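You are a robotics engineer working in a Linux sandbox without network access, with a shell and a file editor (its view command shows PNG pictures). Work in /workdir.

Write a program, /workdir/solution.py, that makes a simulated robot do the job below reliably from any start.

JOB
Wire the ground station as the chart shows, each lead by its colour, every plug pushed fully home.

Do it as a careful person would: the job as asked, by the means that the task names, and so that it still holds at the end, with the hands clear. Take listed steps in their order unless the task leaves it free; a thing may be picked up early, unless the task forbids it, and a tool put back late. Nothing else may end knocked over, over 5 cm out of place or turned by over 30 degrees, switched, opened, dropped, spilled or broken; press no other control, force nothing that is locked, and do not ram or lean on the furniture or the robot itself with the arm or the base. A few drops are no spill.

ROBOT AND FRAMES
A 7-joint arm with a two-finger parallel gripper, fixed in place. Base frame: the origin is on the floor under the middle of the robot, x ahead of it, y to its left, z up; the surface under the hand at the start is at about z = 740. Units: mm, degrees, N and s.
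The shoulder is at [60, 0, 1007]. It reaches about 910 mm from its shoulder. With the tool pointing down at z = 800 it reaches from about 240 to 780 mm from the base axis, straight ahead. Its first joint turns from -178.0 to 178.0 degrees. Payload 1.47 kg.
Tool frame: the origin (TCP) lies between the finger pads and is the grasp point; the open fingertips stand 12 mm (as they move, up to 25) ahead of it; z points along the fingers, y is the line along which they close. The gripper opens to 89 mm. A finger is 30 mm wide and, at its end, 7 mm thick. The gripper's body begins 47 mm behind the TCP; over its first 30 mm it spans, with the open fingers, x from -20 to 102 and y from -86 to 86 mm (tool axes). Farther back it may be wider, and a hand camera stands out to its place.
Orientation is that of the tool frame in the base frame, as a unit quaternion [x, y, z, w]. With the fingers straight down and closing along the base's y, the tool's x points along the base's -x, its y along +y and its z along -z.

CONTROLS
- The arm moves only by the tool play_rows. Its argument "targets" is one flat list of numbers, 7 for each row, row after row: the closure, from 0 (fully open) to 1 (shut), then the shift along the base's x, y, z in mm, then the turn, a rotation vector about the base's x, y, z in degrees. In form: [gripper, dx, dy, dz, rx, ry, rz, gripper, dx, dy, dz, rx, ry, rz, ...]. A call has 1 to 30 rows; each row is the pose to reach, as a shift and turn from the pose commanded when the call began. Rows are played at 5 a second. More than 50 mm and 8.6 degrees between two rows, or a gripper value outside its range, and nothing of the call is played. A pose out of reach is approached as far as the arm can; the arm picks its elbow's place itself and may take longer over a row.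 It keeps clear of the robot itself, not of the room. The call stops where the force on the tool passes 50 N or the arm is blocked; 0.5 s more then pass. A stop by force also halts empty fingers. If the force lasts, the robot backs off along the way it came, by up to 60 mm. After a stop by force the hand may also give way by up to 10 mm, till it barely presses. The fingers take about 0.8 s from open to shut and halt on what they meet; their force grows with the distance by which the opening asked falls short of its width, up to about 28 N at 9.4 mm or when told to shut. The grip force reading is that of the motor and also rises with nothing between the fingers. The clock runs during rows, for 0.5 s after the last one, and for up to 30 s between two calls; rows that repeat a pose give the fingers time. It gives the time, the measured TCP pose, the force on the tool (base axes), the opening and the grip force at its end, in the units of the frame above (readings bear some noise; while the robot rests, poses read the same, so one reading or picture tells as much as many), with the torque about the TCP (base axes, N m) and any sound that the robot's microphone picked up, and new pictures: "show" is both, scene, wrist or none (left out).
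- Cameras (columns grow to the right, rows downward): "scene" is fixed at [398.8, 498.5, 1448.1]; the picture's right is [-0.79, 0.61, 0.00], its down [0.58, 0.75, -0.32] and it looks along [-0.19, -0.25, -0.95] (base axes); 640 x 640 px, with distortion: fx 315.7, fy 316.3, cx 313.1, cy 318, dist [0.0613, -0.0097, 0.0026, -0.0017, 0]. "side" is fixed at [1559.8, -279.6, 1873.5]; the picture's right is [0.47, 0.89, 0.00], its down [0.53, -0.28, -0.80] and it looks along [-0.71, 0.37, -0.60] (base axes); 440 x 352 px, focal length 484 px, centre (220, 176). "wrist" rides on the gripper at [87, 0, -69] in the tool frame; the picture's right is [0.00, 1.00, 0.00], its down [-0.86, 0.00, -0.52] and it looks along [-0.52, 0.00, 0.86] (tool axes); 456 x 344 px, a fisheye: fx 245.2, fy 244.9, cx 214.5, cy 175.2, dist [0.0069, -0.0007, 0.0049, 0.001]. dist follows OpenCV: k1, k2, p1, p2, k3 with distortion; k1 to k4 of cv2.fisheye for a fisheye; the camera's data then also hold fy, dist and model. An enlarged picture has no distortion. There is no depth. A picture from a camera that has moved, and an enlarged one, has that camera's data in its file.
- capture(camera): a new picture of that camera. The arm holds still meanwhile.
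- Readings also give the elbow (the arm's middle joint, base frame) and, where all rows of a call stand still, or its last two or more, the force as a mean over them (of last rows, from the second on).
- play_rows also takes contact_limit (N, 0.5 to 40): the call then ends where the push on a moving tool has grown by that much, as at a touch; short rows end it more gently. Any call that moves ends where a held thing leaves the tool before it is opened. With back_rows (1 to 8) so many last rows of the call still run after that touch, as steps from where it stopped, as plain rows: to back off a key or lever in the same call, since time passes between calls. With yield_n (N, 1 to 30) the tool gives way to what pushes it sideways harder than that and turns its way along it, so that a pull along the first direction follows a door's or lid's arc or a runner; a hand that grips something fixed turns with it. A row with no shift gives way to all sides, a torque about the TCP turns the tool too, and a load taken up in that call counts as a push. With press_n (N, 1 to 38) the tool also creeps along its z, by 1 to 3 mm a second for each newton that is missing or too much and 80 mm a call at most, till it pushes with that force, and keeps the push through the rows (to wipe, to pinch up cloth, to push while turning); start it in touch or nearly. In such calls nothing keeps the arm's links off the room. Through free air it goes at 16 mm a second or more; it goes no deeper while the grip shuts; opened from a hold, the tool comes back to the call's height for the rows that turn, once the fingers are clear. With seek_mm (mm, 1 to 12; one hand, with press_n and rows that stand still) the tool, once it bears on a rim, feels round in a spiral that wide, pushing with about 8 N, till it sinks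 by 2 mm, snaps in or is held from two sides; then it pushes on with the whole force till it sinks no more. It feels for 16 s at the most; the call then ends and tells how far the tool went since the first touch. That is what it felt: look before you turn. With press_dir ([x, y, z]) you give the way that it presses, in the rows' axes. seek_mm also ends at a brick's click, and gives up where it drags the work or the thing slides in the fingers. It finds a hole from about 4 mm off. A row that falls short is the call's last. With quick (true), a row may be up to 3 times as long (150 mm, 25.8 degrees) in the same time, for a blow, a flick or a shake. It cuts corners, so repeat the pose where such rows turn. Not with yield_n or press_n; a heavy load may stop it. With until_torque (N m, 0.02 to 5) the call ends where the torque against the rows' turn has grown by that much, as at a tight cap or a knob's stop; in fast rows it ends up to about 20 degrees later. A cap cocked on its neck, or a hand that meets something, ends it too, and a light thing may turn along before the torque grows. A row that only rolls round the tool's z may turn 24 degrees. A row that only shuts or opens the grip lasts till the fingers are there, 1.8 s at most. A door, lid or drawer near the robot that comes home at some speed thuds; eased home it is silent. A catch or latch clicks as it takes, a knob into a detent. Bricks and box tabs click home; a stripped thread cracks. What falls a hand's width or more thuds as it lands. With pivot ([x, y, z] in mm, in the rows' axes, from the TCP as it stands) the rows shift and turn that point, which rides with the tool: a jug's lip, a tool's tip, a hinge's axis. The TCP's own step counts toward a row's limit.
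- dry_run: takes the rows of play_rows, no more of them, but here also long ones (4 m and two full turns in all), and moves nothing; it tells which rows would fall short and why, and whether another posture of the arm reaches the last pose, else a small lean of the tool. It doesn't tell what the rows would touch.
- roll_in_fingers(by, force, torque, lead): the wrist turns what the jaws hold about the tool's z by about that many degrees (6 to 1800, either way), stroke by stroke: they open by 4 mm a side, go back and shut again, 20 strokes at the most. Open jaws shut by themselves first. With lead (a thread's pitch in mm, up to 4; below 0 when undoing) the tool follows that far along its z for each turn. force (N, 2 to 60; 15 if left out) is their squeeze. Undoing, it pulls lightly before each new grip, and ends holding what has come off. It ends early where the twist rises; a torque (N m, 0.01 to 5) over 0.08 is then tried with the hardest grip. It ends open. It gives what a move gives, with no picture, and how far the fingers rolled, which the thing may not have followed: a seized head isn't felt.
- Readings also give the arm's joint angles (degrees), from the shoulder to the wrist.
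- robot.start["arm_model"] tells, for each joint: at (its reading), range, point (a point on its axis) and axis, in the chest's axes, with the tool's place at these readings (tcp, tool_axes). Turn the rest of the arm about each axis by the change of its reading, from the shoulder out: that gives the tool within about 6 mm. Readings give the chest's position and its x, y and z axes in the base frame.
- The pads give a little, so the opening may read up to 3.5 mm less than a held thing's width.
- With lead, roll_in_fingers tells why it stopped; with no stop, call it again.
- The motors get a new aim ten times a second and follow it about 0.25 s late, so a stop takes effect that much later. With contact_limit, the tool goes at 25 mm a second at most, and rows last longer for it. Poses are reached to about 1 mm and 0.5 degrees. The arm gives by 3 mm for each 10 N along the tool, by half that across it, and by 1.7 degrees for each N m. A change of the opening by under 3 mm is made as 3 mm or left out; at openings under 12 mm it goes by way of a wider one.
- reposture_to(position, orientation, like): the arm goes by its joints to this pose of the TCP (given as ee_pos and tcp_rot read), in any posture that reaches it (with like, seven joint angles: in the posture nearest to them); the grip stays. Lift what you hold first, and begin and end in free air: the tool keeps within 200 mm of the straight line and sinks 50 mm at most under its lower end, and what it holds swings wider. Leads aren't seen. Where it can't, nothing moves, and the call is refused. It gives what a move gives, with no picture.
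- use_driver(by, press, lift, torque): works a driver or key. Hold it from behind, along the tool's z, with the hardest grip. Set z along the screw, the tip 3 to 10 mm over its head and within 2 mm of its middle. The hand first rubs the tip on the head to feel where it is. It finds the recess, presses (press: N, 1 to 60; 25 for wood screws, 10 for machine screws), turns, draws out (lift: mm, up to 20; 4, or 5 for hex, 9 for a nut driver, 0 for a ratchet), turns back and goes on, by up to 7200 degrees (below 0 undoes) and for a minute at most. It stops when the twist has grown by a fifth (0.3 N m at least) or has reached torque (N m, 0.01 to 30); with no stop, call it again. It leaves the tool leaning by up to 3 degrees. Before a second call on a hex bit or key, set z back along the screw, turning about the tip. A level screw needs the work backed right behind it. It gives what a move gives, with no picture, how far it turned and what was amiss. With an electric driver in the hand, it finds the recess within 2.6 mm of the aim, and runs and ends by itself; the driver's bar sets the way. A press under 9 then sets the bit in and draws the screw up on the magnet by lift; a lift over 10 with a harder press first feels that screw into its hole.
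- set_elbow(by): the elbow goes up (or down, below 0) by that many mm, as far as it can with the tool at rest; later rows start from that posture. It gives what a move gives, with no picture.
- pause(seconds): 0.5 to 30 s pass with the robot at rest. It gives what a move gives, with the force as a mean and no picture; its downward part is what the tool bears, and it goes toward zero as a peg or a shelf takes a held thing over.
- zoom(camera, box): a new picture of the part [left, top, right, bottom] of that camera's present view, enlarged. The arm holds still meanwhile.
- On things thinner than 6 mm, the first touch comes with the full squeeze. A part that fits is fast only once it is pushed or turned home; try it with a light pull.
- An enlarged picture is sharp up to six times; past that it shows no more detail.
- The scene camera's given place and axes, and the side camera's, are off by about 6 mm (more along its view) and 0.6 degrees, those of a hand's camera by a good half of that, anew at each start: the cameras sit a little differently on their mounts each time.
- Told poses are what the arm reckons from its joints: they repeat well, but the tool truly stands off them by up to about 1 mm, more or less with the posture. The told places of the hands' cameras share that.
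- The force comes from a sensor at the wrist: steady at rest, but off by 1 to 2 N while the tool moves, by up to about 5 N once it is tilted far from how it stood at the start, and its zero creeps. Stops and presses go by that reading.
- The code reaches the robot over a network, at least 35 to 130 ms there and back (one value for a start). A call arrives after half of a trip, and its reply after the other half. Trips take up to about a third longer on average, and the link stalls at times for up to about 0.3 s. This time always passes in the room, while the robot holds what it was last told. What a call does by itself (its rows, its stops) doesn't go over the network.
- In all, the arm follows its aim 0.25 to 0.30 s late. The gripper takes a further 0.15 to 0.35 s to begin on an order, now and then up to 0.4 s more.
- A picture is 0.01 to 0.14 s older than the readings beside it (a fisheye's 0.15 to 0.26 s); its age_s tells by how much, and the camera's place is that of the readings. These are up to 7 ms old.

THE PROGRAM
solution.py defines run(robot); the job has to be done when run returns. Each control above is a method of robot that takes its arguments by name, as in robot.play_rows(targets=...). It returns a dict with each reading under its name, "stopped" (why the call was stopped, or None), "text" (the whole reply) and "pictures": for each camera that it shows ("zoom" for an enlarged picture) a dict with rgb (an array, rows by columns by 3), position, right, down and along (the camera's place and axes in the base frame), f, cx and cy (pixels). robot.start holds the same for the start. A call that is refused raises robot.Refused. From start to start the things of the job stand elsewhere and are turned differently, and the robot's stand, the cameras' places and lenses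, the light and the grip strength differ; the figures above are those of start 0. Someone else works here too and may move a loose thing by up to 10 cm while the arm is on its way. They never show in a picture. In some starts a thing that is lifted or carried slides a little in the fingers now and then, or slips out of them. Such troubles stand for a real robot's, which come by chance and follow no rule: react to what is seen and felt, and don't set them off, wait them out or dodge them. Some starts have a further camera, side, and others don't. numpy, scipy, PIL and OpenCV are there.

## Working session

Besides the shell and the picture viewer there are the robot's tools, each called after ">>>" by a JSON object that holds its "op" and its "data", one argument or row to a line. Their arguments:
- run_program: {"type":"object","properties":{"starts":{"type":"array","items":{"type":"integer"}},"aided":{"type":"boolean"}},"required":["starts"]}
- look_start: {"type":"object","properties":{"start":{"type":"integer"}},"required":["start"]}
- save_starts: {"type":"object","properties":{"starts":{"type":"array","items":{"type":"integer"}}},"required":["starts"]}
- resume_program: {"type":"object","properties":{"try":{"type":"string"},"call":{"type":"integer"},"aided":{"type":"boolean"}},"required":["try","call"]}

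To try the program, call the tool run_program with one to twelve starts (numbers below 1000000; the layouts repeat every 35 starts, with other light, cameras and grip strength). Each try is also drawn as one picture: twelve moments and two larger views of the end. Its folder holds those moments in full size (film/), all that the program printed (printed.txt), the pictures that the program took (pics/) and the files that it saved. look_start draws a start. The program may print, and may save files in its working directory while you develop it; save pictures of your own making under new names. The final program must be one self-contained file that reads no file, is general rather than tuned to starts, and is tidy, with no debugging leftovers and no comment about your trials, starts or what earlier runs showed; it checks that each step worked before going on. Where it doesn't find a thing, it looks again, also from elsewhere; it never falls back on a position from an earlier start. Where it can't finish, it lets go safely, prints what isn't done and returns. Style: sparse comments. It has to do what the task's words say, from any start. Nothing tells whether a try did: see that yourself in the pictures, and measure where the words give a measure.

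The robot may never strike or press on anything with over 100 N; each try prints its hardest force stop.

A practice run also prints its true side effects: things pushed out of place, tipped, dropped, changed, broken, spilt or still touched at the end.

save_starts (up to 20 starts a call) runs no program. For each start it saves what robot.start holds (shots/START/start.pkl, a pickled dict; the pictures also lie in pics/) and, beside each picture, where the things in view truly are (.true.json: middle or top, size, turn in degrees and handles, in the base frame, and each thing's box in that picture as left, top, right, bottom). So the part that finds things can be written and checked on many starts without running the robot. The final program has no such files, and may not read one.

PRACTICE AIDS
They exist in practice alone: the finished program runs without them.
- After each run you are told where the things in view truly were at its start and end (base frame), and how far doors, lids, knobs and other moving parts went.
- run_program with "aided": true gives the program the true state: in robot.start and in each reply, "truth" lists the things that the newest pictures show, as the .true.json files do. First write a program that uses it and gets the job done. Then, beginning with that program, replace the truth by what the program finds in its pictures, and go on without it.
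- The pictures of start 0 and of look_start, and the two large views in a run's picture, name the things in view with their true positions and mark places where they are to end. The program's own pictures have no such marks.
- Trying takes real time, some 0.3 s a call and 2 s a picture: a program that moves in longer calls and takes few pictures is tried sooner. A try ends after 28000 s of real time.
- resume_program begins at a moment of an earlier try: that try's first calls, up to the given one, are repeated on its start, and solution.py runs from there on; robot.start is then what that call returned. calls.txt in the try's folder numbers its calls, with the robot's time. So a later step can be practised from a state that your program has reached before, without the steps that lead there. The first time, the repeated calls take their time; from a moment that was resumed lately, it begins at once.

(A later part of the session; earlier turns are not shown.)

```bash
cd /workdir && cat src/50_plugs.py src/60_grasp.py
```

```text
def body_points():
    """Points on the rounded body of a plug, in its own axes."""
    octant = np.array([unit(d) for d in itertools.product(range(5), repeat=3) if sum(d) == 4])
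    return np.vstack([(PLUG_HALF - PLUG_ROUNDING * (1 - octant)) * sign for sign in corners((-1,) * 3, (1,) * 3)])


BODY = body_points()


@dataclass
class Plug:
    """The middle of a plug's body and its axes, x toward the pin, with the view that showed it."""
    colour: str
    centre: np.ndarray
    axes: np.ndarray
    view: View = None

    @property
    def heading(self):
        return heading_of(self.axes[:, 0])

    def patch(self, along, across, height=0.0):
        return sheet(self.centre + height * self.axes[:, 2], self.axes[:, 0], self.axes[:, 1], along, across)

    def outside(self, view, pixels):
        """How far pixels lie outside the body's outline, in mm."""
        sides = ConvexHull(view.project(self.centre + BODY @ self.axes.T)).equations
        return (pixels @ sides[:, :2].T + sides[:, 2]).max(1) * view.scale(self.centre)


def lying(colour, x, y, heading, view=None):
    return Plug(colour, np.array([x, y, TABLE + PLUG_HALF[2]]), turn(UP, heading), view)


def edge_pixels(image):
    """Where an image passes one half, to a fraction of a pixel."""
    found = []
    for step in np.eye(2, dtype=int):
        a, b = image[:image.shape[0] - step[1], :image.shape[1] - step[0]], image[step[1]:, step[0]:]
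        rows, columns = np.nonzero((a > 0.5) != (b > 0.5))
        a, b = a[rows, columns], b[rows, columns]
        found.append(np.column_stack([columns, rows]) + np.outer((0.5 - a) / (b - a), step))
    return np.vstack(found)


def fit_outline(view, edge, pose, guess, doubt, bands):
    """The parameters of pose(...) that lay a plug's outline on the edge pixels, and the misses in mm."""
    x = guess = np.array(guess, float)
    for band in bands:
        near = edge[np.abs(pose(*x).outside(view, edge)) < band]
        near = near[::len(near) // 400 + 1]
        if len(near) < 12:
            return x, np.array([band])
        x = least_squares(lambda x: np.r_[pose(*x).outside(view, near) / (band / 4), (x - guess) / doubt], x,
                          bounds=(guess - 4 * np.array(doubt), guess + 4 * np.array(doubt)), loss="soft_l1", max_nfev=12).x
    return x, pose(*x).outside(view, near)


def plug_at(view, colour, spot):
    """The plug of this colour that lies at a spot, or None."""
    own = view.colours[colour]
    covered = own + 0.5 * view.others(colour)

    def likeness(plug):
        return (view.sample(covered, plug.patch(np.arange(-13, 14, 2), (-4, -2, 0, 2, 4))).mean()
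                - 0.5 * view.sample(own, plug.patch(np.arange(-13, 14, 2), (-11, -9, 9, 11))).mean()
                - 0.3 * view.sample(own, plug.patch((-19, 19), (-5, -4, 4, 5))).mean())

    rough = max((lying(colour, *(spot + shift * level(heading))[:2], heading)
                 for heading in range(0, 180, 12) for shift in range(-12, 13, 4)), key=likeness)
    x, _ = fit_outline(view, edge_pixels(own), lambda *x: lying(colour, *x), [*rough.centre[:2], rough.heading],
                       [5, 5, 12], (5, 2.5))
    ends = [lying(colour, x[0], x[1], x[2] + flip, view) for flip in (0, 180)]
    if likeness(ends[0]) < 0.66:
        return None
    grey = view.rgb.astype(np.float32).mean(2)

    def trailing(plug):
        sleeve = view.sample(grey, plug.patch(np.arange(-23, -17), (-2, 0, 2))).mean()
        table = np.median(view.sample(grey, plug.patch(np.arange(-30, 30, 3), (-22, -16, 16, 22))))
        return view.sample(own, plug.patch(np.arange(-42, -27), np.arange(-6, 7))).max(0).mean() - 1.5 * sleeve / (table + 1)

    return max(ends, key=trailing)


def find_plugs(view, station, low=FIELD[0], high=FIELD[1]):
    """The loose plugs that a view shows within a rectangle of the station's frame."""
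    grid = station.base(sheet([0, 0, PLUG_HALF[2]], [1, 0, 0], [0, 1, 0], *map(np.arange, low, high)))
    plugs = []
    for colour, image in view.colours.items():
        fill = cv2.GaussianBlur(view.sample(image, grid), (0, 0), 4)
        peaks = np.argwhere((fill == ndimage.maximum_filter(fill, 25)) & (fill > 0.58))
        spots = grid[tuple(peaks.T)][np.argsort(-fill[tuple(peaks.T)])]
        for spot in spots[~station.hides(view.place, spots)][:8]:
            if all(p.colour != colour or np.linalg.norm(p.centre - spot) > 16 for p in plugs):
                plug = plug_at(view, colour, spot)
                plugs += [plug] if plug else []
    return plugs


def standing_out(view, station, socket, colour):
    """How far the plug in a socket stands out from home, in mm; None if no plug of this colour is in it."""
    home = Plug(colour, station.socket(socket) - PLUG_HALF[0] * station.inward, turn(UP, station.facing))
    own, outs = view.colours[colour], np.arange(0, 13, 2)
    covered = own + 0.5 * view.others(colour)
    fills = [view.sample(covered, home.patch(np.arange(-13, 14, 2) - out, (-3, 0, 3))).mean() for out in outs]
    if max(fills) < 0.66:
        return None
    along, across = np.arange(-25, 20, 0.1), np.arange(-8, 8.1, 0.5)
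    top = view.sample(own * np.ptp(view.rgb, axis=2), home.patch(along, across, 4))
    body = np.abs(along + outs[np.argmax(fills)]) < 10
    profile = top[np.abs(across - np.average(across, weights=top[:, body].sum(1) + 1e-6)) < 1.6].mean(0)
    return PLUG_HALF[0] - along[profile >= 0.55 * np.median(profile[body])][-1]
TILTS = (10, 19, 28, 37, 47)
TIP, FINGER_HALF, TABLE_GAP = finger_tip(13.0), 15.0, 1.0
HOVER = 65.0


def in_hand(colour, x, z, tilt, y=0.0):
    """A held plug in the tool frame: it is level when the hand leans back by tilt."""
    return Plug(colour, np.array([x, y, z]), tool_axes(0, tilt).T)


def nominal_hold(colour, tilt):
    """The hold that leaves the front of the body free of the fingers."""
    held = in_hand(colour, -FINGER_HALF, TIP, tilt)
    ahead = 2 * FINGER_HALF * held.axes[0, 0] - PLUG_HALF[0] + 4.5
    return replace(held, centre=held.centre + held.axes @ [ahead, 0, PLUG_HALF[2] - TABLE_GAP])


def seat_pose(station, socket, held):
    """The tool's pose at which the held plug is home."""
    R = turn(UP, station.facing) @ held.axes.T
    return station.socket(socket) - PLUG_HALF[0] * station.inward - R @ held.centre, R


def fits(station, socket, held, margin):
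    """Whether the hand stays off the devices while it pushes this plug home."""
    p, R = seat_pose(station, socket, held)
    hand = hand_points(READY_OPENING)
    room = station.distance(p + hand @ R.T)
    return room.min() > min(margin, 2.5) and room[hand[:, 2] < -20].min() > margin


class Style(NamedTuple):
    """How the fingers take a plug: leaning back, leaning sideways, askew, shifted along it, and above cables on the table."""
    tilt: float
    roll: float
    skew: float
    shift: float
    rise: float

    @property
    def askew(self):
        return min(abs(self.skew), 180 - abs(self.skew))

    @property
    def rough(self):
        """Whether it only serves to move the plug to a better place."""
        return abs(self.roll) > 8 or abs(self.skew) > 24 or self.shift != 0 or self.rise > 0 and self.tilt > 28

    @property
    def cost(self):
        return self.tilt / 30 + (self.roll / 9) ** 2 / 2 + (self.askew / 14) ** 2 / 2 + abs(self.shift) / 20 + self.rise / 3


STYLES = [style for style in itertools.starmap(Style, itertools.product(
    (0, *TILTS), (0, 8, -8, 14, -14, 20, -20, 26, -26), (0, 12, -12, 24, -24, 36, -36, 180), (0, 12, 22, -8, -17), (0, 4)))
    if not (style.rise and style.roll)]


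class Grasp:
    """A way to take a lying plug. Its turn against the fingers, if any, goes as they shut."""

    def __init__(self, plug, style):
        self.plug, self.style, self.cost = plug, style, np.inf
        held = nominal_hold(plug.colour, style.tilt)
        self.R = tool_axes(plug.heading + style.skew, style.tilt, style.roll)
        slope, askew = np.tan(np.radians(style.tilt)), np.radians(style.askew)
        front = 2 * FINGER_HALF * held.axes[0, 0]
        self.span = PLUG_HALF[0] - 4.5 - front + np.array([-12 * slope, min(12 / (slope + 0.01), front)])
        self.opening = 13 / np.cos(askew) + np.ptp(self.span) * np.tan(askew) + 6.5 + abs(style.roll) / 12
        self.middle = plug.centre + (self.span.mean() + style.shift) * plug.axes[:, 0]
        self.up = self.R @ held.axes[:, 2]
        p = self.middle - self.R @ (held.centre + self.span.mean() * held.axes[:, 0])
        hand = hand_points(self.opening) @ self.R.T
        lift = (TABLE + TABLE_GAP + style.rise - p[2] - hand[:, 2].min()) / self.up[2]
        self.p = p + lift * self.up
        self.hand, self.hover = self.p + hand, self.p + HOVER * self.up
        self.sink = (self.opening / 2 - PLUG_HALF[1]) * np.tan(np.radians(abs(style.roll))) + TABLE_GAP * bool(style.roll)
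        backward = np.diag([-1, -1, 1]) if style.skew == 180 else np.eye(3)
        middle = held.centre + held.axes @ [self.span.mean(), 0, self.sink - lift]
        self.held = Plug(plug.colour, middle - (self.span.mean() + style.shift) * held.axes @ backward[0], held.axes @ backward)

    def bite(self):
        """The area of the plug's side that a finger covers, in square millimetres."""
        side = sheet(self.held.centre, *self.held.axes.T[::2], np.arange(-12.5, 13), np.arange(-5, 5.5))
        return ((np.abs(side[..., 0]) < FINGER_HALF) & (side[..., 2] < TIP)).sum()

    def clutter(self):
        """The area of other leads that would get under the fingers or between them, in square centimetres."""
        plug, half = self.plug, np.ptp(self.span) / 2 + 1
        others = plug.view.others(plug.colour)
        ground = lying(plug.colour, *self.middle[:2], plug.heading + self.style.skew)
        across = np.arange(-self.opening / 2 - 7, self.opening / 2 + 7.5)
        seen = [plug.view.sample(others, ground.patch(np.arange(-half, half), across, height)) for height in (-4, 4)]
        area = (np.mean(seen, 0) * (1 + ramp(np.abs(across), 12, 8))[:, None]).sum() / 100
        on_top = plug.view.sample(others, plug.patch(np.arange(-28, 20), (-1, 0, 1), 5)).mean(0).sum()
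        return area * (ramp(on_top, 0, 2.5).clip(0.2) if self.style.rise else 1)

    def room(self, station):
        return station.distance(self.hand + np.multiply.outer([0, 20, 45], self.up)[:, None]).min()


def suited_tilts(station, socket):
    return [tilt for tilt in TILTS if fits(station, socket, nominal_hold("", tilt), 6)] or TILTS[-1:]


def plan_grasp(arm, plug, socket, failed=()):
    """The best way to take a plug, or None. Its cost is what it takes over and above the plainest way."""
    station, best = arm.planner.station, None
    suited = suited_tilts(station, socket)
    costs = [style.cost - suited[0] / 30 + 4 * (style.rough or style.tilt not in suited)
             + 3 * sum(np.abs(np.subtract(style, other)) @ [1, 1, 1, 1, 4] < 15 for other in failed) for style in STYLES]
    for cost, style in sorted(zip(costs, STYLES)):
        if best and cost >= best.cost:
            break
        grasp = Grasp(plug, style)
        bite = grasp.bite()
        room = grasp.room(station) if bite > 15 else 0
        if room < 3:
            continue
        cost += ramp(room, 8, 3) + 3 * ramp(bite, 50, 15) + 4 * min(grasp.clutter(), 2.5)
        if best and cost >= best.cost:
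            continue
        strains = [arm.planner.postures(p, grasp.R, 4)[1] for p in (grasp.p, grasp.hover)]
        if all(map(len, strains)):
            grasp.cost = cost + max(s[0] for s in strains) / 3
            best = min(best or grasp, grasp, key=lambda g: g.cost)
    return best


def hold_marks(view, held, pin_radius):
    """Picture rows of a held plug's front, the foot of its pin, its back and the end of its sleeve."""
    body = view.project(held.centre + BODY @ held.axes.T)[:, 1]
    half = PLUG_HALF[0]
    points = np.array([[half, 0, pin_radius], [-half, 0, 4.2], [-half - SLEEVE, 0, 2.5]])
    pin, collar, tail = view.project(held.centre + points @ held.axes.T)[:, 1]
    return np.array([body.min(), max(pin, body.min()), min(collar, body.max()), tail])


def seen_marks(view, expected):
    """The same rows as the picture shows them, NaN where it doesn't."""
    along, across = np.arange(45, -50, -0.05), np.arange(-9, 9.1, 0.25)
    grid = expected.patch(along, across)
    image, rows = view.sample(view.colours[expected.colour], grid), view.project(grid[len(across) // 2])[:, 1]
    middle = np.average(across, weights=image[:, np.abs(along) < 14].sum(1) + 1e-6)
    profiles = ndimage.median_filter([image.sum(0) / 16, image[np.abs(across - middle) < 1.1].mean(0)], (1, 9)) > 0.5
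    runs = [[s[0] for s in ndimage.find_objects(ndimage.label(profile)[0])] for profile in profiles]
    body = max(runs[1], key=lambda run: run.stop - run.start, default=None)
    if body is None or body.stop - body.start < 300 or body.stop == len(along):
        return np.full(4, np.nan)
    front = [rows[run.start] for run in runs[0] if body.start - 300 < run.start <= body.start + 20 < run.stop]
    tail = [rows[run.start] for run in runs[1] if 60 < run.start - body.stop < 320 and run.stop - run.start > 40]
    return np.array([(front + [np.nan])[0], rows[body.start], rows[body.stop], (tail + [np.nan])[0]])


def measure_hold(arm, expected, socket):
    """The held plug in the tool frame, as the hand's camera shows it; None if the fingers don't hold it well."""
    if abs(arm.opening - 2 * PLUG_HALF[1]) > 0.7:
        return None
    frame = expected.centre + corners((-34, -14, -8), (28, 14, 8)) @ expected.axes.T
    view = arm.in_tool_frame(arm.look(arm.p + frame @ arm.R.T))
    seen, radius = seen_marks(view, expected), 1.4 if is_av(socket) else 2.35
    valid, scale = np.isfinite(seen), view.scale(expected.centre)
    if valid.sum() < 2:
        return None

    def pose(x):
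        return Plug(expected.colour, expected.centre + expected.axes @ [x[0], 0, x[1]], expected.axes @ turn([0, -1, 0], x[2]))

    def misses(x):
        return (hold_marks(view, pose(x), radius) - seen)[valid] * scale

    x = least_squares(lambda x: np.r_[misses(x) / 0.22, x / [3, 1, 3]], np.zeros(3), loss="soft_l1",
                      bounds=([-25, -12, -40], [25, 12, 40])).x
    trace("hold", x, misses(x), "raw", misses(np.zeros(3)))
    keep("hold", expected=expected, x=x, socket=socket)
    return pose(x) if np.abs(misses(x)).max() < 1.5 else None
```

```bash
cd /workdir && cat src/62_tug.py src/65_order.py; cat debug.py ed.py lib.py rs.py
```

```text
def awkwardness(station, view, others, plug):
    """How hard it would be to take a plug that lay so."""
    x, y, _ = station.local(plug.centre)
    crowd = view.sample(others, plug.patch(np.arange(-36, 32, 2), np.arange(-26, 27, 2), -4)).sum() / 25
    far = max(np.linalg.norm(plug.centre[:2]) - 690, 330 - np.linalg.norm(plug.centre[:2]), 0)
    return 1.5 * crowd + 9 * ramp(y, -90, -35) + 9 * ramp(y, -195, -230) + 9 * ramp(abs(x - 70), 380, 440) + far / 30


def cable_of(plug):
    """Points along a plug's cable, 5 mm apart, as far as it shows."""
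    view, bends = plug.view, np.arange(-14, 15, 2)
    own, others = view.colours[plug.colour], view.others(plug.colour)
    points, heading = [plug.centre - k * plug.axes[:, 0] - 4 * UP for k in range(0, 26, 5)], plug.heading + 180
    while len(points) < 75:
        rays = points[-1] + np.multiply.outer(np.arange(3, 30, 3), [level(heading + bend) for bend in bends])
        seen, covered = (view.sample(image, rays).mean(0) for image in (own, others))
        best = np.argmax(seen + 0.3 * covered - (bends / 60) ** 2)
        if seen[best] < 0.08:
            break
        heading += bends[best]
        points.append(points[-1] + 5 * level(heading))
    return np.array(points)


def dragged(chain, shift):
    """Where the joints of a chain end up when its first one is moved."""
    chain, links = chain.copy(), np.linalg.norm(np.diff(chain, axis=0), axis=1)
    for _ in range(8):
        chain[0] += shift / 8
        for k, link in enumerate(links):
            chain[k + 1] = chain[k] + link * unit(chain[k + 1] - chain[k])
    return chain


def cable_grasp(arm, spot, shift):
    """Upright fingers round a cable, if they have room there and where the shift takes them; else None."""
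    options = []
    for skew in (0, 180):
        grasp = Grasp(spot, Style(0, 0, skew, 4.5, 0))
        room = arm.planner.station.distance(grasp.hand + np.multiply.outer([0, 0.5, 1], shift)[:, None]).min()
        strains = [arm.planner.postures(p, grasp.R, 4)[1] for p in (grasp.hover, grasp.p + shift)] if room > 4 else [[]]
        if all(map(len, strains)):
            grasp.cost = max(s[0] for s in strains) / 3
            options.append(grasp)
    return min(options, key=lambda grasp: grasp.cost, default=None)


def plan_tug(arm, plug, anchor, failed=()):
    """A grasp on a plug's cable and the shift that draws the plug to a better place, or None."""
    station, view, cable = arm.planner.station, plug.view, cable_of(plug)
    others, options = view.others(plug.colour), []
    for k in range(9, len(cable) - 4, 2):
        back = heading_of(cable[k + 3] - cable[k - 3])
        spot = lying(plug.colour, *cable[k][:2], back + 180, view)
        crowd = view.sample(others, spot.patch(np.arange(-18, 19), np.arange(-18, 19), -4)).sum() / 100
        cost = 5 * crowd + k / 25 + 4 * sum(np.linalg.norm(spot.centre - place) < 25 for place in failed)
        chain = cable[np.linspace(k, 0, k // 11 + 2).round().astype(int)]
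        for angle, length in itertools.product((0, 25, -25, 50, -50, 75, -75), range(40, 221, 20)):
            shift = length * level(back + angle)
            end = cable[k] + shift
            if not -225 < station.local(end)[1] < -65 or crowd > 0.8:
                continue
            if anchor is not None and np.linalg.norm(end - anchor) > max(LEAD_LENGTH - 20 - 5 * k, np.linalg.norm(cable[k] - anchor)):
                continue
            *_, before, last = dragged(chain, shift)
            swept = view.sample(others, sheet(cable[k], level(back + angle), UP, np.arange(length + 15), [0])).sum()
            after = lying(plug.colour, *last[:2], heading_of(last - before))
            options.append((cost + awkwardness(station, view, others, after) + swept / 10 + length / 120 + (angle / 70) ** 2,
                            spot, shift, after))
    for cost, spot, shift, after in sorted(options, key=lambda o: o[0])[:300]:
        grasp = cable_grasp(arm, spot, shift)
        if grasp:
            grasp.cost += cost
            grasp.after = after
            return grasp, shift


def centred(spot, view):
    """A spot on a cable, set right by a closer view; None if the cable isn't there."""
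    options = [lying(spot.colour, *(spot.centre + side * spot.axes[:, 1])[:2], spot.heading + swing, view)
               for side in np.arange(-12, 12.5) for swing in range(-24, 25, 4)]
    fills = [view.sample(view.colours[spot.colour], o.patch(np.arange(-18, 19, 3), (-2, -1, 0, 1, 2), -4)).mean() for o in options]
    return options[np.argmax(fills)] if max(fills) > 0.4 else None
@dataclass
class End:
    """One end of a lead, seen from above in the station's frame: its socket, its middle, and where its pin points."""
    socket: int
    place: np.ndarray = None
    way: np.ndarray = None

    @property
    def loose(self):
        return self.place is not None

    @property
    def tail(self):
        """Where the cable leaves the plug, and in which direction."""
        place, way = (self.place, self.way) if self.loose else ([SOCKETS[self.socket][2], -PLUG_HALF[0]], [0, 1])
        return place - np.multiply(way, PLUG_HALF[0] + SLEEVE), np.negative(way)


class Lay:
    """How a lead lies, or is expected to lie."""

    def __init__(self, *ends):
        self.ends = ends
        self.plugged = [end.socket for end in ends if not end.loose]
        self.middle = np.mean([SOCKETS[end.socket][2] for end in ends])
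        (a, out), (b, back) = (end.tail for end in ends)
        t = np.linspace(0, 1, 45)[:, None]
        curves = [(1 - t) ** 3 * a + 3 * t * (1 - t) * ((1 - t) * (a + bow * out) + t * (b + bow * back)) + t ** 3 * b
                  for bow in range(40, 300, 15)]
        self.curve = min(curves, key=lambda c: abs(np.linalg.norm(np.diff(c, axis=0), axis=1).sum() - LEAD_LENGTH))

    @cached_property
    def sequels(self):
        """For each loose end, how the lead will lie once that end is plugged in and has dragged the other along."""
        lays = {}
        for end, other in (self.ends, self.ends[::-1]):
            if end.loose:
                seated = End(end.socket)
                if other.loose:
                    pull = max(np.linalg.norm(seated.tail[0] - other.place) - LEAD_LENGTH + 23, 0)
                    toward = unit((end.place + seated.tail[0] - [0, 80]) / 2 - other.place)
                    other = replace(other, place=other.place + pull * toward)
                lays[end.socket] = end, Lay(seated, other)
        return lays

    def own_trouble(self, socket):
        """Trouble in store when one end is plugged in: it lies close to a device, or the lead is left slack."""
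        end, after = self.sequels[socket]
        x, y = end.place
        slack = sum(max(LEAD_LENGTH - 40 - np.linalg.norm(e.place - after.ends[0].tail[0]), 0) for e in after.ends if e.loose)
        return (-240 < x < 460) * (4 * ramp(y, -55, -30) + 5 * ramp(y, -30, -15)) + (slack / 70) ** 2

    @cache
    def trouble_from(self, other, socket):
        """Trouble that another lead makes: its plugs stand over this end, or its cable lies on it or may be caught."""
        end, _ = self.sequels[socket]
        gap = np.linalg.norm(other.curve - end.place + 3 * end.way, axis=1).min()
        if not other.plugged:
            return 2 * ramp(gap, 22, 10) * bool(self.plugged)
        over = max(ramp(abs(end.place[0] - SOCKETS[s][2]), 65, 35) for s in other.plugged) * ramp(end.place[1], -90, -60)
        moving = self.curve[np.linalg.norm(self.curve - end.place, axis=1) < (330 if self.plugged else 220)]
        caught = distance.cdist(moving, other.curve).min() < 9
        hooked = 0.4 + 4 * bool(self.plugged) * ramp(abs(self.middle - other.middle), 130, 400)
        half_done = len(other.plugged) == 1
        return 9 * over + 4 * ramp(gap, 45, 12) + caught * (hooked + 2 * half_done) + 0.5 * half_done


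def advance(lays, lay, socket):
    return tuple(lay.sequels[socket][1] if other is lay else other for other in lays)


def step_trouble(lays, lay, socket):
    return lay.own_trouble(socket) + sum(lay.trouble_from(other, socket) for other in lays if other is not lay)


def trouble_ahead(lays, known):
    """The least trouble with which all leads can be plugged in from here on."""
    key = tuple(tuple(lay.plugged) for lay in lays)
    if key not in known:
        known[key] = min((step_trouble(lays, lay, socket) + trouble_ahead(advance(lays, lay, socket), known)
                          for lay in lays for socket in lay.sequels), default=0)
    return known[key]
import pickle as _pk, time as _time
_LOG = []
_ARM = [None]
_OUT = open('trace.txt', 'w')
def _plain(x):
    return round(float(x), 2) if isinstance(x, (float, np.floating)) else tuple(map(_plain, x)) if isinstance(x, tuple) else x
def _say(*a):
    print(*map(_plain, a), file=_OUT, flush=True)
def trace(*a):
    _say('.', *a)
def keep(tag, **kw):
    kw = {k: ({a: b for a, b in vars(v).items() if a in ('centre', 'axes', 'colour', 'place')} if isinstance(v, (View, Plug)) else v) for k, v in kw.items()}
    _LOG.append((tag, kw))
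def _state():
    s = _ARM[0].planner.station
    return s and (*s.origin[:2], s.facing, set(s.filled))
class _Spy:
    def __init__(s, r): s._r = r; s.start = r.start; s.Refused = r.Refused; s.n = 0; s.clock = 0
    def __getattr__(s, name):
        f = getattr(s._r, name)
        def call(**kw):
            try: rep = f(**kw)
            except s._r.Refused as e:
                _say('   refused', name, str(e)[:80], np.round(kw.get('position', [])), np.round(kw.get('like', []))); raise
            s.n += 1; s.clock = rep.get('clock', s.clock)
            st = _ARM[0].planner.station
            where = rep.get('ee_pos') and (st.local(np.array(rep['ee_pos'])).round(1) if st else rep['ee_pos'])
            if name == 'reposture_to': _say('   #%d %.0fs rp' % (s.n, s.clock), where, np.round(rep['joint angles']).astype(int), 'dq %.0f' % np.abs(np.array(rep['joint angles']) - kw['like']).max(), rep['stopped'] or '', rep.get('heard', ''))
            if name == 'play_rows': _say('   #%d %.0fs rows' % (s.n, s.clock), where, rep.get('mean force', rep['wrist_force']), rep['opening'], np.round(rep['joint angles']).astype(int), (rep['stopped'] or '').replace('the force on the tool ','').replace('changed by as much as was asked','touch').split(';')[0][:60], rep.get('heard', ''))
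            if rep.get('heard') and 'snap' not in rep['heard']: _say('. HEARD', s.n, rep['heard'])
            if name == 'dry_run' and 'short' in rep['text']: _say('   dry', rep['text'][:200].replace('\n', ' '))
            if name in ('capture', 'zoom'):
                a = _ARM[0]
                _say('   #%d pic' % s.n)
                (s.n < 25 or len(a.planner.station.filled) == 10 or name == 'zoom' and a.p[2] < 990) and keep('pic', n=s.n, pic=list(rep['pictures'].values())[0], p=a.p, R=a.R, fix=a.fix, opening=a.opening, station=_state())
            return rep
        return call
_init = Arm.__init__
def _spy_init(self, robot):
    _ARM[0] = self; _init(self, robot)
Arm.__init__ = _spy_init
_survey = Job.survey
def _spy_survey(self):
    plugs = _survey(self)
    trace('survey #%d' % self.arm.robot.n, sorted(self.station.filled), len(plugs))
    keep('survey', n=self.arm.robot.n, pics=[v.picture for v in self.views[:2]], fix=self.arm.fix, station=_state(), plugs=[(p.colour, p.centre, p.heading) for p in plugs])
    return plugs
Job.survey = _spy_survey
_run = run
def run(robot):
    t = _time.time(); c = _time.process_time()
    np.set_printoptions(precision=1, suppress=True, linewidth=200)
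    spy = _Spy(robot)
    try: _run(spy)
    finally:
        _pk.dump(_LOG, open('log.pkl', 'wb'))
        _say('. real %.0f s, cpu %.0f s, sim %.0f s' % (_time.time() - t, _time.process_time() - c, spy.clock))
def sub(path, old, new):
    s=open(path).read(); assert s.count(old)==1,(path,old,s.count(old)); open(path,'w').write(s.replace(old,new))
def between(path, a, b, new):
    s=open(path).read(); assert s.count(a)==1,(path,a,s.count(a)); i=s.index(a); j=s.index(b,i+1) if b else len(s); open(path,'w').write(s[:i]+new+s[j:])
import glob,pickle,numpy as np,cv2
def load():
    g={}
    exec(''.join(open(f).read()+'\n\n' for f in sorted(glob.glob('/workdir/src/*.py'))),g)
    return g
import sys,re,glob
# one line per round
for run in sys.argv[1:]:
    out=[];cur=None
    for l in open(run+'/trace.txt'):
        if not l.startswith('.'): continue
        l=l[2:].strip()
        if l.startswith('survey'): n=l.split()[1]
        if l.startswith('=== next'): cur=[n,l[9:]]; out.append(cur); continue
        if cur is None: continue
        if l.startswith('option'): continue
        if l.startswith('close'):
            m=re.search(r"\(\((.*?)\), ([\d.]+), 'clutter', ([\d.]+)",l); cur.append('(%s) c%s/%s'%(m.group(1).replace(' ',''),m.group(2),m.group(3)) if m else 'nograsp')
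        elif l.startswith('tug plan'): cur.append('notug' if 'None' in l else 'tug'+re.sub(r'array|\s|\.\d','',l[8:]))
        elif l.startswith('tug ended'): cur.append('TUG'+('!' if 'stopped' in l else ''))
        elif l.startswith('touch'): cur.append('t'+l[6:])
        elif l.startswith('opening'): cur.append('o'+l[8:])
        elif l.startswith('tried'): cur.append('IN' if l.split()[7]!='0' else 'x')
        elif l.startswith('lay down'): cur.append('laid'+re.sub(r'\s+',',',re.sub(r'\.\d*','',l[12:])))
        elif l.startswith('TROUBLE'): cur.append('!'+l[8:].replace('the ','')[:28])
        elif l.startswith(('CAUGHT','reseat','NOT AT','missing','no way',"hover p",'real')): cur.append(l[:34] if l[0] in 'rC' else l[:9])
    print('==',run,len(out))
    for c in out:
        if c[-1]!='IN' or 'x' in c or len(c)>7: print(' '.join(c))
```

```bash
cd /workdir && cat src/70_job.py
```

```text
HARDEST_PUSH = 41.0
SEARCH = [(0, 0), (0, 1.8), (0, -1.8), (1.8, 0), (-1.8, 0), (0, 3.6), (0, -3.6), (1.8, 2), (-1.8, 2), (1.8, -2), (-1.8, -2)]


def before_socket(station, socket, held):
    """The tool's poses on the last stretch to a socket: above and before it, right before it, and past home."""
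    seat, R = seat_pose(station, socket, held)
    pin = pin_length(socket)
    return [(seat + station.axes @ [0, y, z], R) for y, z in ((-pin - 30, 35), (-pin - 10, 6), (3, 0))]


def carry_ways(station, held, start, goal, anchor):
    """Lists of poses along which a held plug stays clear of the station and doesn't pull on its anchor."""
    parts = np.vstack([hand_points(2 * PLUG_HALF[1]), held.centre + np.outer((-25, 0, 29), held.axes[:, 0])])
    tail = held.centre - (PLUG_HALF[0] + SLEEVE) * held.axes[:, 0]
    (a, A), (b, B) = start, goal
    need = min(12, *(station.distance(p + parts @ R.T).min() - 2 for p, R in (start, goal)))
    for rise, out in sorted(itertools.product((15, 45, 80, 130), (0, 25, 55, 90)), key=sum):
        first, last = station.local(np.array([a, b]))
        first[2] = last[2] = max(first[2], last[2]) + rise
        last[1] -= out
        first[1] = min(first[1], max(last[1], first[1] - out))
        way = [(station.base(first), A), (station.base(last), B), goal]
        poses = waypoints([start, *way])
        if station.distance(np.array([p + parts @ R.T for p, R in poses])).min() < need:
            continue
        if anchor is not None:
            spans = [np.linalg.norm(p + R @ tail - anchor) for p, R in poses]
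            if max(spans) > max(spans[0] + 8, LEAD_LENGTH - 35):
                continue
        yield way


class Attempt(NamedTuple):
    """A try at a plug that lay at a place: the style of the grasp on its body, or the spot on its cable."""
    colour: str
    place: np.ndarray
    style: Style = None
    spot: np.ndarray = None


class Job:
    def __init__(self, arm, station, pairs):
        self.arm, self.station, self.pairs = arm, station, pairs
        self.colours = {socket: colour for colour, pair in pairs.items() for socket in pair}
        self.overview, self.attempts = None, []
        self.snap_forces, self.felt_home = {}, set()

    def open_sockets(self, colour):
        return [s for s in self.pairs[colour] if s not in self.station.filled]

    def anchor(self, colour):
        """Where the lead leaves its plugged end, if it has one."""
        for socket in set(self.pairs[colour]) & self.station.filled:
            return self.station.socket(socket) - (2 * PLUG_HALF[0] + SLEEVE) * self.station.inward

    def overlook(self, stands):
        """Look down on the table from several places, the nearest first. Gives the wide views and the enlarged ones."""
        arm, station, wide, enlarged = self.arm, self.station, [], []
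        for x, y, z in sorted(stands, key=lambda stand: abs(stand[0] - station.local(arm.p)[0])):
            field = [(x + side, *edge) for side in (-200, 0, 200) for edge in ((-235, 0), (-5, 45))]
            arm.aim(station.base(field), station.base([x, y, z]))
            wide.append(arm.look())
            enlarged += [arm.look(station.base(corners((x, -245, 0), (x + side, 0, 0)))) for side in (-240, 240)]
        return wide, enlarged

    def add_plugs(self, plugs, views):
        """Add the loose plugs in the views that aren't known yet, each from the view that is most nearly above it."""
        for plug in sorted((p for view in views for p in find_plugs(view, self.station)),
                           key=lambda p: np.linalg.norm(p.centre - p.view.place)):
            same = [p for p in plugs if p.colour == plug.colour]
            if len(same) < len(self.open_sockets(plug.colour)) and all(np.linalg.norm(p.centre - plug.centre) > 25 for p in same):
                plugs.append(replace(plug, view=self.overview))
        return len(plugs) + len(self.station.filled) == len(SOCKETS)

    def survey(self):
        """Look over sockets and table, and again from elsewhere if a plug doesn't show. Gives the loose plugs."""
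        station, plugs = self.station, []
        wide, enlarged = self.overlook([(-150, -120, 360), (290, -120, 360)])
        self.overview = Overview(station, wide + enlarged)
        self.views = wide + enlarged
        nearest = {s: min(wide, key=lambda view: np.linalg.norm(view.place - station.socket(s))) for s in self.colours}
        changed = [s for s, view in nearest.items()
                   if (s in station.filled) == (standing_out(view, station, s, self.colours[s]) is None)]
        for socket, out in self.inspect(changed).items():
            if socket not in self.snap_forces:
                self.reseat(socket, out)
        if not (self.add_plugs(plugs, wide) or self.add_plugs(plugs, enlarged)):
            trace("missing plugs", len(plugs), len(station.filled))
            self.add_plugs(plugs, sum(self.overlook([(70, -230, 270)]), []))
        return plugs

    def inspect(self, sockets):
        """Look closely at sockets and note which hold their plug. Gives how far those stand out."""
        arm, station, outs = self.arm, self.station, {}
        for _, group in itertools.groupby(sorted(sockets), key=lambda s: SOCKETS[s][0]):
            frames = {s: station.base(corners((SOCKETS[s][2] - 16, -50, 30), (SOCKETS[s][2] + 16, 0, 50))) for s in group}
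            points = np.vstack(list(frames.values()))
            arm.aim(points, points.mean(0) + station.axes @ [0, -70, 190])
            for socket, frame in frames.items():
                out = standing_out(arm.look(frame), station, socket, self.colours[socket])
                trace("inspect", socket, out)
                if out is None:
                    station.filled.discard(socket)
                    self.snap_forces.pop(socket, None)
                else:
                    station.filled.add(socket)
                    outs[socket] = out
        return outs

    def all_home(self):
        """The last check. A plug that stands out from the row of the others is pushed home."""
        outs = self.inspect(range(len(SOCKETS)))
        if len(outs) < len(SOCKETS):
            return False
        x = np.array([SOCKETS[s][2] for s in outs])
        slope, offset, *_ = stats.theilslopes(list(outs.values()), x, method="joint")
        row = np.minimum(offset + slope * x, 1.5)
        doubtful = [s for s, out in outs.items() if s not in self.snap_forces or out > row[s] + 1.2 and s not in self.felt_home]
        for socket in doubtful:
            self.reseat(socket, outs[socket])
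        return not doubtful

    def failed_at(self, plug):
        """The tries that were made in vain at a plug that lies here."""
        return [a for a in self.attempts if a.colour == plug.colour and np.linalg.norm(a.place - plug.centre) < 20]

    def lay_of(self, colour, plugs):
        """How a lead lies and which of its plugs goes to which socket; no lay if its loose plugs don't show."""
        station, sockets = self.station, self.open_sockets(colour)
        own = sorted((p for p in plugs if p.colour == colour), key=lambda p: station.local(p.centre)[0])
        if sockets and not own:
            return None, {}
        if len(own) < len(sockets):
            hidden = lying(colour, *(own[0].centre - (LEAD_LENGTH + 50) * own[0].axes[:, 0])[:2], own[0].heading + 180)
            own = sorted([*own, hidden], key=lambda p: station.local(p.centre)[0])
        goes = dict(zip(sockets, own))
        ends = [End(s, station.local(goes[s].centre)[:2], (goes[s].axes[:, 0] @ station.axes)[:2]) if s in goes else End(s)
                for s in self.pairs[colour]]
        return Lay(*ends), {s: plug for s, plug in goes.items() if plug.view}

    def choose(self, plugs):
        """The socket to fill next and its plug, such that the leads get least in one another's way."""
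        leads = [lead for lead in (self.lay_of(colour, plugs) for colour in self.pairs) if lead[0]]
        lays, known, best = tuple(lay for lay, _ in leads), {}, None
        steps = [(step_trouble(lays, lay, socket) + trouble_ahead(advance(lays, lay, socket), known)
                  + len(self.failed_at(plug)) ** 2 / 2, socket, plug) for lay, goes in leads for socket, plug in goes.items()]
        for trouble, socket, plug in sorted(steps):
            if best and trouble > best[0]:
                break
            grasp = plan_grasp(self.arm, plug, socket)
            trace("option", plug.colour, socket, self.station.local(plug.centre)[:2].round(), round(wrap(plug.heading - self.station.facing)), round(trouble, 1), grasp and (tuple(grasp.style), round(grasp.cost, 1)))
            trouble += min(grasp.cost if grasp else np.inf, 10) * (0.15 if len(self.open_sockets(plug.colour)) == 1 else 0.5)
            if not best or trouble < best[0]:
                best = trouble, socket, plug
        if not best:
            raise Trouble("no loose plug is in sight")
        return best[1:]

    def look_again(self, plug, reach):
        """The same plug in an enlarged picture, or None."""
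        view = self.arm.look(plug.patch((-reach, reach), (-reach, reach)).reshape(-1, 3))
        middle = self.station.local(plug.centre)[:2]
        found = [p for p in find_plugs(view, self.station, middle - reach, middle + reach) if p.colour == plug.colour]
        return min(found, key=lambda p: np.linalg.norm(p.centre - plug.centre), default=None)

    def study(self, plug):
        """The plug as a close look from above shows it."""
        station = self.station
        x, y, _ = station.local(plug.centre)
        for eye in ([x, min(y, -75), 240], [x + 50, y - 90, 220], [x - 50, y - 90, 220]):
            self.arm.aim(plug.patch((-55, 55), (-55, 55)).reshape(-1, 3), station.base(eye), plug.heading)
            seen = self.look_again(plug, 65)
            if seen:
                return seen
        raise Trouble(f"the {plug.colour} plug is no longer there")

    def hover(self, grasp, onward=()):
        """Go over a grasp in a posture from which the arm gets down to it and, if it can, to the onward poses."""
        arm = self.arm
        goals, costs = arm.planner.postures(grasp.hover, grasp.R)
        ahead = [(grasp.p - 3 * grasp.up, grasp.R), (grasp.hover, grasp.R)]
        if not len(goals):
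            raise Trouble(f"the {grasp.plug.colour} lead is out of reach")
        costs = 2 * arm.planner.line_cost(goals, ahead[::-1]) + arm.planner.line_cost(goals, ahead[1:] + list(onward)) + costs / 2
        goals, costs = goals[np.argsort(costs)], np.sort(costs)
        for attempt in range(4):
            arm.travel(grasp.hover, grasp.R, (goals, costs))
            if arm.reaches(*ahead, *onward):
                return
            trace("hover posture won't do", attempt, costs[:3])
            others = (np.abs(goals - arm.q).max(1) > 40) & (costs < STUCK)
            if not others.any():
                break
            goals, costs = goals[others], costs[others]
        if not arm.reaches(*ahead):
            raise Trouble(f"the arm doesn't reach the {grasp.plug.colour} lead")

    def refine(self, grasp):
        """The same grasp, on a last look from where the hand hovers."""
        old = grasp.plug
        new = self.look_again(old, 45)
        if not new:
            view = self.arm.look(old.patch((-45, 45), (-45, 45)).reshape(-1, 3))
            trace("not seen from hover")
            if view.sample(view.colours[old.colour], old.patch(np.arange(-12, 13, 2), (-3, 0, 3))).mean() < 0.25:
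                raise Trouble(f"the {old.colour} plug is no longer there")
            return grasp
        swing = wrap(2 * (new.heading - old.heading)) / 2
        trace("refine", (new.centre - old.centre) @ old.axes, round(swing, 1))
        if np.linalg.norm(new.centre - old.centre) > 6 or abs(swing) > 10:
            raise Trouble(f"the {old.colour} plug has moved")
        return Grasp(lying(old.colour, *new.centre[:2], old.heading + swing, old.view), grasp.style)

    def close_on(self, grasp, gap, widths):
        """Come down till the table is felt, rise by gap and shut on something within widths. Gives how high the hand stayed."""
        arm, up = self.arm, grasp.up
        arm.closure = 1 - grasp.opening / FULL_OPENING
        arm.line(grasp.p + 48 * up, grasp.R)
        arm.line(grasp.p + 18 * up, grasp.R, contact_limit=4)
        if not arm.stopped:
            arm.line(grasp.p - (0 if grasp.style.rise else 4) * up, grasp.R, step=2.0, contact_limit=3)
        high = (arm.p - grasp.p) @ up + TABLE_GAP * bool(arm.stopped)
        trace("touch", round(high, 2))
        if high + grasp.style.rise > 7:
            raise Trouble("something is in the way of the fingers")
        if arm.stopped and not grasp.sink:
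            arm.line(arm.p + gap * up, grasp.R)
        arm.closure = 1.0
        arm.line(arm.p - max(grasp.sink - TABLE_GAP, 0) * up, rest=6)
        trace("opening", arm.opening)
        if not widths[0] < arm.opening < widths[1]:
            raise Trouble("the fingers didn't shut on what they were to take")
        return high

    def take(self, grasp):
        """Take a plug and lift it. Gives the hold that is to be expected."""
        arm, style = self.arm, grasp.style
        high = self.close_on(grasp, TABLE_GAP, (9 if style.rough else 12.2, 15.8 if abs(style.roll) > 8 else 13.7))
        if not arm.line(arm.p + 45 * grasp.up, contact_limit=7 if style.roll else 5):
            raise Trouble("the plug didn't come up")
        return replace(grasp.held, centre=grasp.held.centre - high * nominal_hold("", style.tilt).axes[:, 2])

    def tug(self, grasp, shift):
        """Take a lead by its cable and draw its plug to a better place."""
        arm, spot = self.arm, grasp.plug
        frame = spot.patch((-45, 45), (-45, 45)).reshape(-1, 3)
        arm.aim(frame, spot.centre + 230 * UP, spot.heading)
        spot = centred(spot, arm.look(frame))
        grasp = spot and cable_grasp(arm, spot, shift)
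        trace("tug spot", grasp and (self.station.local(spot.centre), round(grasp.clutter(), 2)))
        if not grasp or grasp.clutter() > 0.9:
            raise Trouble("the cable can't be taken there")
        self.hover(grasp, [(grasp.p + 14 * UP + shift, grasp.R)])
        self.close_on(grasp, 0.0, (0.3, 5.5))
        if arm.line(arm.p + 14 * UP, contact_limit=6):
            arm.line(arm.p + shift, contact_limit=4)
        trace("tug ended", arm.stopped, arm.opening)
        self.let_go()

    def carry(self, held, goal, *onward):
        """Carry the held plug to a pose from which the onward ones are reached. Tells whether there is a way."""
        arm = self.arm
        for way in itertools.islice(carry_ways(self.station, held, (arm.p, arm.R), goal, self.anchor(held.colour)), 8):
            if arm.reaches(*way, *onward):
                for pose in way:
                    arm.line(*pose, rest=0, contact_limit=5)
                    if arm.stopped:
                        trace("carry stopped", arm.stopped, arm.force)
                        raise Trouble(f"the {held.colour} lead got caught or slipped")
                return True
        trace("no way to carry")
        return False

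    def lay_down(self, held):
        """Put the held plug on a free part of the table, where it can be taken well."""
        arm, station = self.arm, self.station
        now = Plug(held.colour, arm.p + arm.R @ held.centre, arm.R @ held.axes)
        anchor, others, options = self.anchor(held.colour), self.overview.others(held.colour), []
        here = station.local(now.centre)
        for x, y, swing in itertools.product(here[0] + np.arange(-150, 151, 15), range(-195, -80, 10), (0, 25, -25, 50, -50)):
            plug = lying(held.colour, *station.base([x, y, 0])[:2], now.heading + swing)
            if anchor is None or np.linalg.norm(plug.centre - anchor) < LEAD_LENGTH - 20:
                way = np.linalg.norm((plug.centre - now.centre)[:2]) / 60 + abs(swing) / 80
                turned = abs(wrap(plug.heading - station.facing)) / 60
                options.append((awkwardness(station, self.overview, others, plug) + way + turned, plug))
        for _, plug in sorted(options, key=lambda o: o[0])[:30]:
            R = plug.axes @ held.axes.T
            p = plug.centre - R @ held.centre
            if station.distance(p + arm.planner.hand @ R.T).min() > 12 and self.carry(held, (p + 30 * UP, R), (p, R)):
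                trace("lay down at", station.local(plug.centre))
                break
        self.let_go()

    def let_go(self):
        """Lower the hand till it touches, open it and rise."""
        arm = self.arm
        lowest = (arm.p + hand_points(arm.opening) @ arm.R.T)[:, 2].min() - TABLE
        if lowest > 8:
            arm.line(arm.p - (lowest - 3) * UP, step=5, contact_limit=2.5)
        self.withdraw()

    def withdraw(self, back=0.0):
        """Open the fingers and get them out from round the plug."""
        arm = self.arm
        arm.grip(READY_OPENING + 2, rest=3)
        arm.settle(arm.p + self.station.axes @ [0, -back, 24], step=10)
        self.rise()

    def rise(self):
        """Go up higher than a lead can follow. One that hangs on the fingers is slackened till it drops off."""
        arm, low = self.arm, self.arm.p
        for swing in (0, 60, -60, 120, -120, 180):
            zero = arm.force
            arm.line(arm.p + max(TABLE + 250 - arm.p[2], 0) * UP, contact_limit=4)
            if not arm.stopped:
                return
            pull = level(heading_of(arm.force - zero) + swing)
            trace("CAUGHT", self.station.local(arm.p), arm.force - zero)
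            arm.line(low, contact_limit=4)
            for length in (35, 25, 15):
                if self.station.distance(arm.p + length * pull + hand_points(arm.opening) @ arm.R.T).min() > 6:
                    arm.line(arm.p + length * pull, contact_limit=4)
                    break
        raise Trouble("a lead hangs on the hand")

    def press(self, socket, seat, zero, snaps, most, depth=np.inf):
        """Push on in short steps till the plug snaps in or won't go further. Gives what is left to go.

        The push stays light till less than depth is left, when the pin is in its hole.
        """
        arm, axes, hardest = self.arm, self.station.axes, 0.0
        for _ in range(25):
            force, left = (arm.force - zero) @ axes, (seat - arm.p) @ axes[:, 1]
            hardest = max(hardest, np.linalg.norm(force))
            trace("push", "left %.1f" % left, force, (arm.p - seat) @ axes)
            if arm.snaps > snaps:
                arm.nudge(axes[:, 1])
                self.snap_forces[socket] = hardest
                break
            if left < -4.5 or hardest > (most if left < depth else 9):
                break
            arm.nudge(axes @ [0.06 * force[0], 3.0 if left < depth else 2.0, 0.06 * force[2]])
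        return left

    def push_home(self, socket, held):
        """Feel for the socket's hole and push the held plug in. Tells whether it snapped home."""
        arm, station = self.arm, self.station
        seat, R = seat_pose(station, socket, held)
        pin, snaps = pin_length(socket), arm.snaps
        clear = before_socket(station, socket, held)
        arm.line(*clear[1], step=10, rest=0, contact_limit=6)
        for right, up in SEARCH:
            start = seat + station.axes @ [right, -pin - 3, up]
            if not arm.settle(start, R, step=5, rest=3):
                trace("NOT AT START", arm.p - start)
                break
            zero = arm.force
            arm.line(start + 8 * station.inward, R, step=1.5, rest=0, contact_limit=4)
            left = self.press(socket, seat, zero, snaps, HARDEST_PUSH, pin - 2.5)
            trace("tried", right, up, "left %.1f" % left, "force %.0f" % np.linalg.norm(arm.force - zero), arm.snaps - snaps, (arm.p - seat) @ station.axes)
            arm.relax(zero)
            if left < pin - 2.5 or arm.opening < PLUG_HALF[1]:
                break
        if arm.snaps == snaps:
            self.draw_out(pin + 10 - (seat - arm.p) @ station.inward)
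        return arm.snaps > snaps

    def draw_out(self, length):
        arm = self.arm
        arm.settle(arm.p - length * self.station.inward, step=2.5)
        arm.line(arm.p + self.station.axes @ [0, -20, 30], contact_limit=6)

    def reseat(self, socket, out):
        """Take hold of a plug in its socket and push it home. One that never snaps in is drawn out for a new try."""
        arm, station = self.arm, self.station
        held = nominal_hold(self.colours[socket], suited_tilts(station, socket)[0])
        seat, R = seat_pose(station, socket, held)
        grip = seat - max(out, 0) * station.inward
        arm.grip(READY_OPENING + 2)
        arm.travel(grip + station.axes @ [0, -25, 60], R)
        arm.line(grip + station.axes @ [0, -7, 22], R, contact_limit=5)
        if not arm.line(grip, R, step=4, rest=3, contact_limit=5):
            raise Trouble(f"the plug in {socket_name(socket)} can't be taken")
        zero, snaps = arm.force, arm.snaps
        arm.grip(0, rest=6)
        left = self.press(socket, seat, zero, snaps, min(self.snap_forces.get(socket, 20) + 12, HARDEST_PUSH))
        trace("reseat", socket, left, arm.force - zero, arm.opening, arm.snaps - snaps)
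        arm.relax(zero)
        if arm.snaps == snaps and (socket not in self.snap_forces or left > 3):
            station.filled.discard(socket)
            self.snap_forces.pop(socket, None)
            self.draw_out(pin_length(socket) + 10 - left)
            return self.lay_down(held)
        self.felt_home.add(socket)
        self.withdraw(8)

    def connect(self, socket, grasp):
        """Take a plug and plug it in, or at least lay it where that can be done."""
        arm, station, onward = self.arm, self.station, []
        if not grasp.style.rough and fits(station, socket, grasp.held, 1.5):
            last = before_socket(station, socket, grasp.held)
            onward = next(carry_ways(station, grasp.held, (grasp.hover, grasp.R), last[0], None), []) + last
        self.hover(grasp, onward)
        expected = self.take(self.refine(grasp))
        held = onward and measure_hold(arm, expected, socket)
        if held and fits(station, socket, held, 1.5) and self.carry(held, *before_socket(station, socket, held)):
            held = measure_hold(arm, expected, socket)
            if held and fits(station, socket, held, 1.5) and self.push_home(socket, held):
                station.filled.add(socket)
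                return self.withdraw(8)
        if arm.opening < 3:
            raise Trouble(f"the {grasp.plug.colour} plug slipped out")
        self.lay_down(held or expected)

    def work_on(self, socket, sighted):
        """One try at a plug: by its body where that promises well, else by its cable."""
        failed = self.failed_at(sighted)
        self.felt_home.clear()
        self.attempts.append(Attempt(sighted.colour, sighted.centre))
        plug = self.study(sighted)
        grasp = plan_grasp(self.arm, plug, socket, [a.style for a in failed if a.style])
        trace("close", (plug.centre - sighted.centre) @ plug.axes, grasp and (tuple(grasp.style), round(grasp.cost, 1), "clutter", round(grasp.clutter(), 2), "bite", int(grasp.bite())))
        cost = grasp.cost + len(failed) if grasp else np.inf
        if cost > 4.5:
            tug = plan_tug(self.arm, sighted, self.anchor(plug.colour), [a.spot for a in failed if a.spot is not None])
            trace("tug plan", tug and (round(tug[0].cost, 1), self.station.local(tug[0].plug.centre)[:2], (tug[1] @ self.station.axes)[:2], self.station.local(tug[0].after.centre)[:2]))
            if tug and 3 + 0.45 * tug[0].cost < cost:
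                self.attempts[-1] = self.attempts[-1]._replace(spot=tug[0].plug.centre)
                return self.tug(*tug)
        if not grasp:
            raise Trouble(f"the {plug.colour} plug is out of reach")
        self.attempts[-1] = self.attempts[-1]._replace(style=grasp.style)
        self.connect(socket, grasp)

    def wire(self):
        """Tells whether all plugs were seen to be home."""
        for _ in range(45):
            try:
                self.clear_hand()
                if len(self.station.filled) < len(SOCKETS):
                    socket, plug = self.choose(self.survey())
                    trace("=== next", plug.colour, socket)
                    self.work_on(socket, plug)
                elif self.all_home():
                    return True
            except Trouble as trouble:
                trace("TROUBLE", trouble)
        return False

    def clear_hand(self):
        """Put down what the fingers hold, and get the hand well above the leads."""
        arm = self.arm
        if arm.closure == 1 and arm.opening > 1:
            self.let_go()
        elif arm.p[2] < TABLE + 200:
            arm.closure = min(arm.closure, 1 - READY_OPENING / FULL_OPENING)
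            self.rise()


def run(robot):
    arm = Arm(robot)
    try:
        arm.grip(READY_OPENING)
        station = measure_station(arm, locate_station(arm))
        job = Job(arm, station, study_chart(arm, station))
    except Trouble as trouble:
        print(f"Nothing is wired: {trouble}.")
        return
    if job.wire():
        print("All leads are plugged in as the chart shows.")
    else:
        missing = [f"{job.colours[s]} plug in {socket_name(s)}" for s in sorted(set(job.colours) - station.filled)]
        print("Not done:", ", ".join(missing) or "the last check of the plugs")
    with suppress(Trouble):
        job.clear_hand()
```

```bash
cd /workdir && ls runs | tail -8; ls runs/015*; cat ortho.py tmp/t18.py pv.py; python3 rs.py runs/015*_5 2>/dev/null | head -70
```

```text
013_start8
014_start30
015_start22
015_start3
015_start34
015_start4
015_start5
015_start7
runs/015_start22:
calls.txt
film
film.png
log.pkl
pics
printed.txt
solution.py
trace.txt

runs/015_start3:
calls.txt
film
film.png
log.pkl
pics
printed.txt
solution.py
trace.txt

runs/015_start34:
calls.txt
film
film.png
log.pkl
pics
printed.txt
solution.py
trace.txt

runs/015_start4:
calls.txt
film
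film.png
log.pkl
pics
printed.txt
solution.py
trace.txt

runs/015_start5:
calls.txt
film
film.png
log.pkl
pics
printed.txt
solution.py
trace.txt

runs/015_start7:
calls.txt
film
film.png
log.pkl
pics
printed.txt
solution.py
trace.txt
import sys; sys.path.insert(0,'/workdir')
from lib import *; from mont import mont
G=load(); globals().update({k:v for k,v in G.items() if not k.startswith('__')})
def orthos(run,sc=0.62):
    L=[e for t,e in pickle.load(open(f'{run}/log.pkl','rb')) if t=='survey']
    out=[];lab=[]; prev=None
    for e in L:
        st=Station(*e['station'][:3])
        g=st.base(sheet([0,0,5],[1,0,0],[0,1,0],np.arange(-430,560,1/sc),np.arange(40,-290,-1/sc)))
        vs=[View(p,e['fix']) for p in e['pics'][:2]]
        d=np.array([np.linalg.norm(g-v.place,axis=-1) for v in vs]).argmin(0)
        im=sum(v.sample(v.rgb,g)*(d==i)[...,None] for i,v in enumerate(vs)).astype(np.uint8)
        if prev is not None and (np.abs(cv2.blur(prev,(5,5)).astype(int)-cv2.blur(im,(5,5))).max(2)>25).mean()<0.001: continue
        prev=im; im=im[...,::-1].copy()
        for c,p,h in e['plugs']:
            x,y,_=st.local(p); cv2.circle(im,(int((x+430)*sc),int((40-y)*sc)),16,(255,255,255),1)
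        out.append(im); lab.append('#%d %s'%(e['n'],''.join(map(str,sorted(e['station'][3])))))
    return out,lab
if __name__=='__main__':
    out,lab=orthos(sys.argv[1]); a=int(sys.argv[2]) if len(sys.argv)>2 else 0; b=int(sys.argv[3]) if len(sys.argv)>3 else 21
    print(len(out)); cv2.imwrite('tmp/m.png',mont(out[a:b],3,lab[a:b]))
import sys; sys.path.insert(0,'/workdir')
from lib import *; from mont import mont
G=load(); globals().update({k:v for k,v in G.items() if not k.startswith('__')})
run=sys.argv[1]; L={e['n']:e for t,e in pickle.load(open(f'{run}/log.pkl','rb')) if t=='survey'}
ims=[];lab=[]
for a in sys.argv[2:]:
    n,col=a.split(','); e=L[int(n)]; st=Station(*e['station'][:3]); st.filled=e['station'][3]
    vs=[View(p,e['fix']) for p in e['pics']]; ov=Overview(st,vs)
    im=np.zeros(ov.colours['red'].shape+(3,))+60
    for c,bgr in dict(red=(0,0,255),orange=(0,128,255),yellow=(0,230,230),blue=(255,120,0),purple=(200,0,160)).items():
        im+=ov.colours[c][...,None]*(np.array(bgr)-60)
    im=im.clip(0,255).astype(np.uint8)
    for c,p,h in e['plugs']:
        if c==col:
            for q in cable_of(lying(c,*p[:2],h,ov)): cv2.circle(im,tuple(int(x) for x in ov.project(q)),1,(255,255,255),-1)
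    ims.append(im[::-1,200:1000].copy()); lab.append(a)
cv2.imwrite('tmp/m.png',mont(ims,2,lab))
import sys; sys.path.insert(0,'/workdir')
from lib import *; from mont import mont
run=sys.argv[1]; L=[e for t,e in pickle.load(open(f'{run}/log.pkl','rb')) if t=='pic']
ims=[];lab=[]
for a in sys.argv[2:]:
    lo,hi=(list(map(int,a.split('-')))*2)[:2]
    for e in L:
        if lo<=e['n']<=hi: ims.append(e['pic']['rgb'][...,::-1]); lab.append(e['n'])
cv2.imwrite('tmp/m.png',mont(ims,min(len(ims),6),lab,(300,300)))
```

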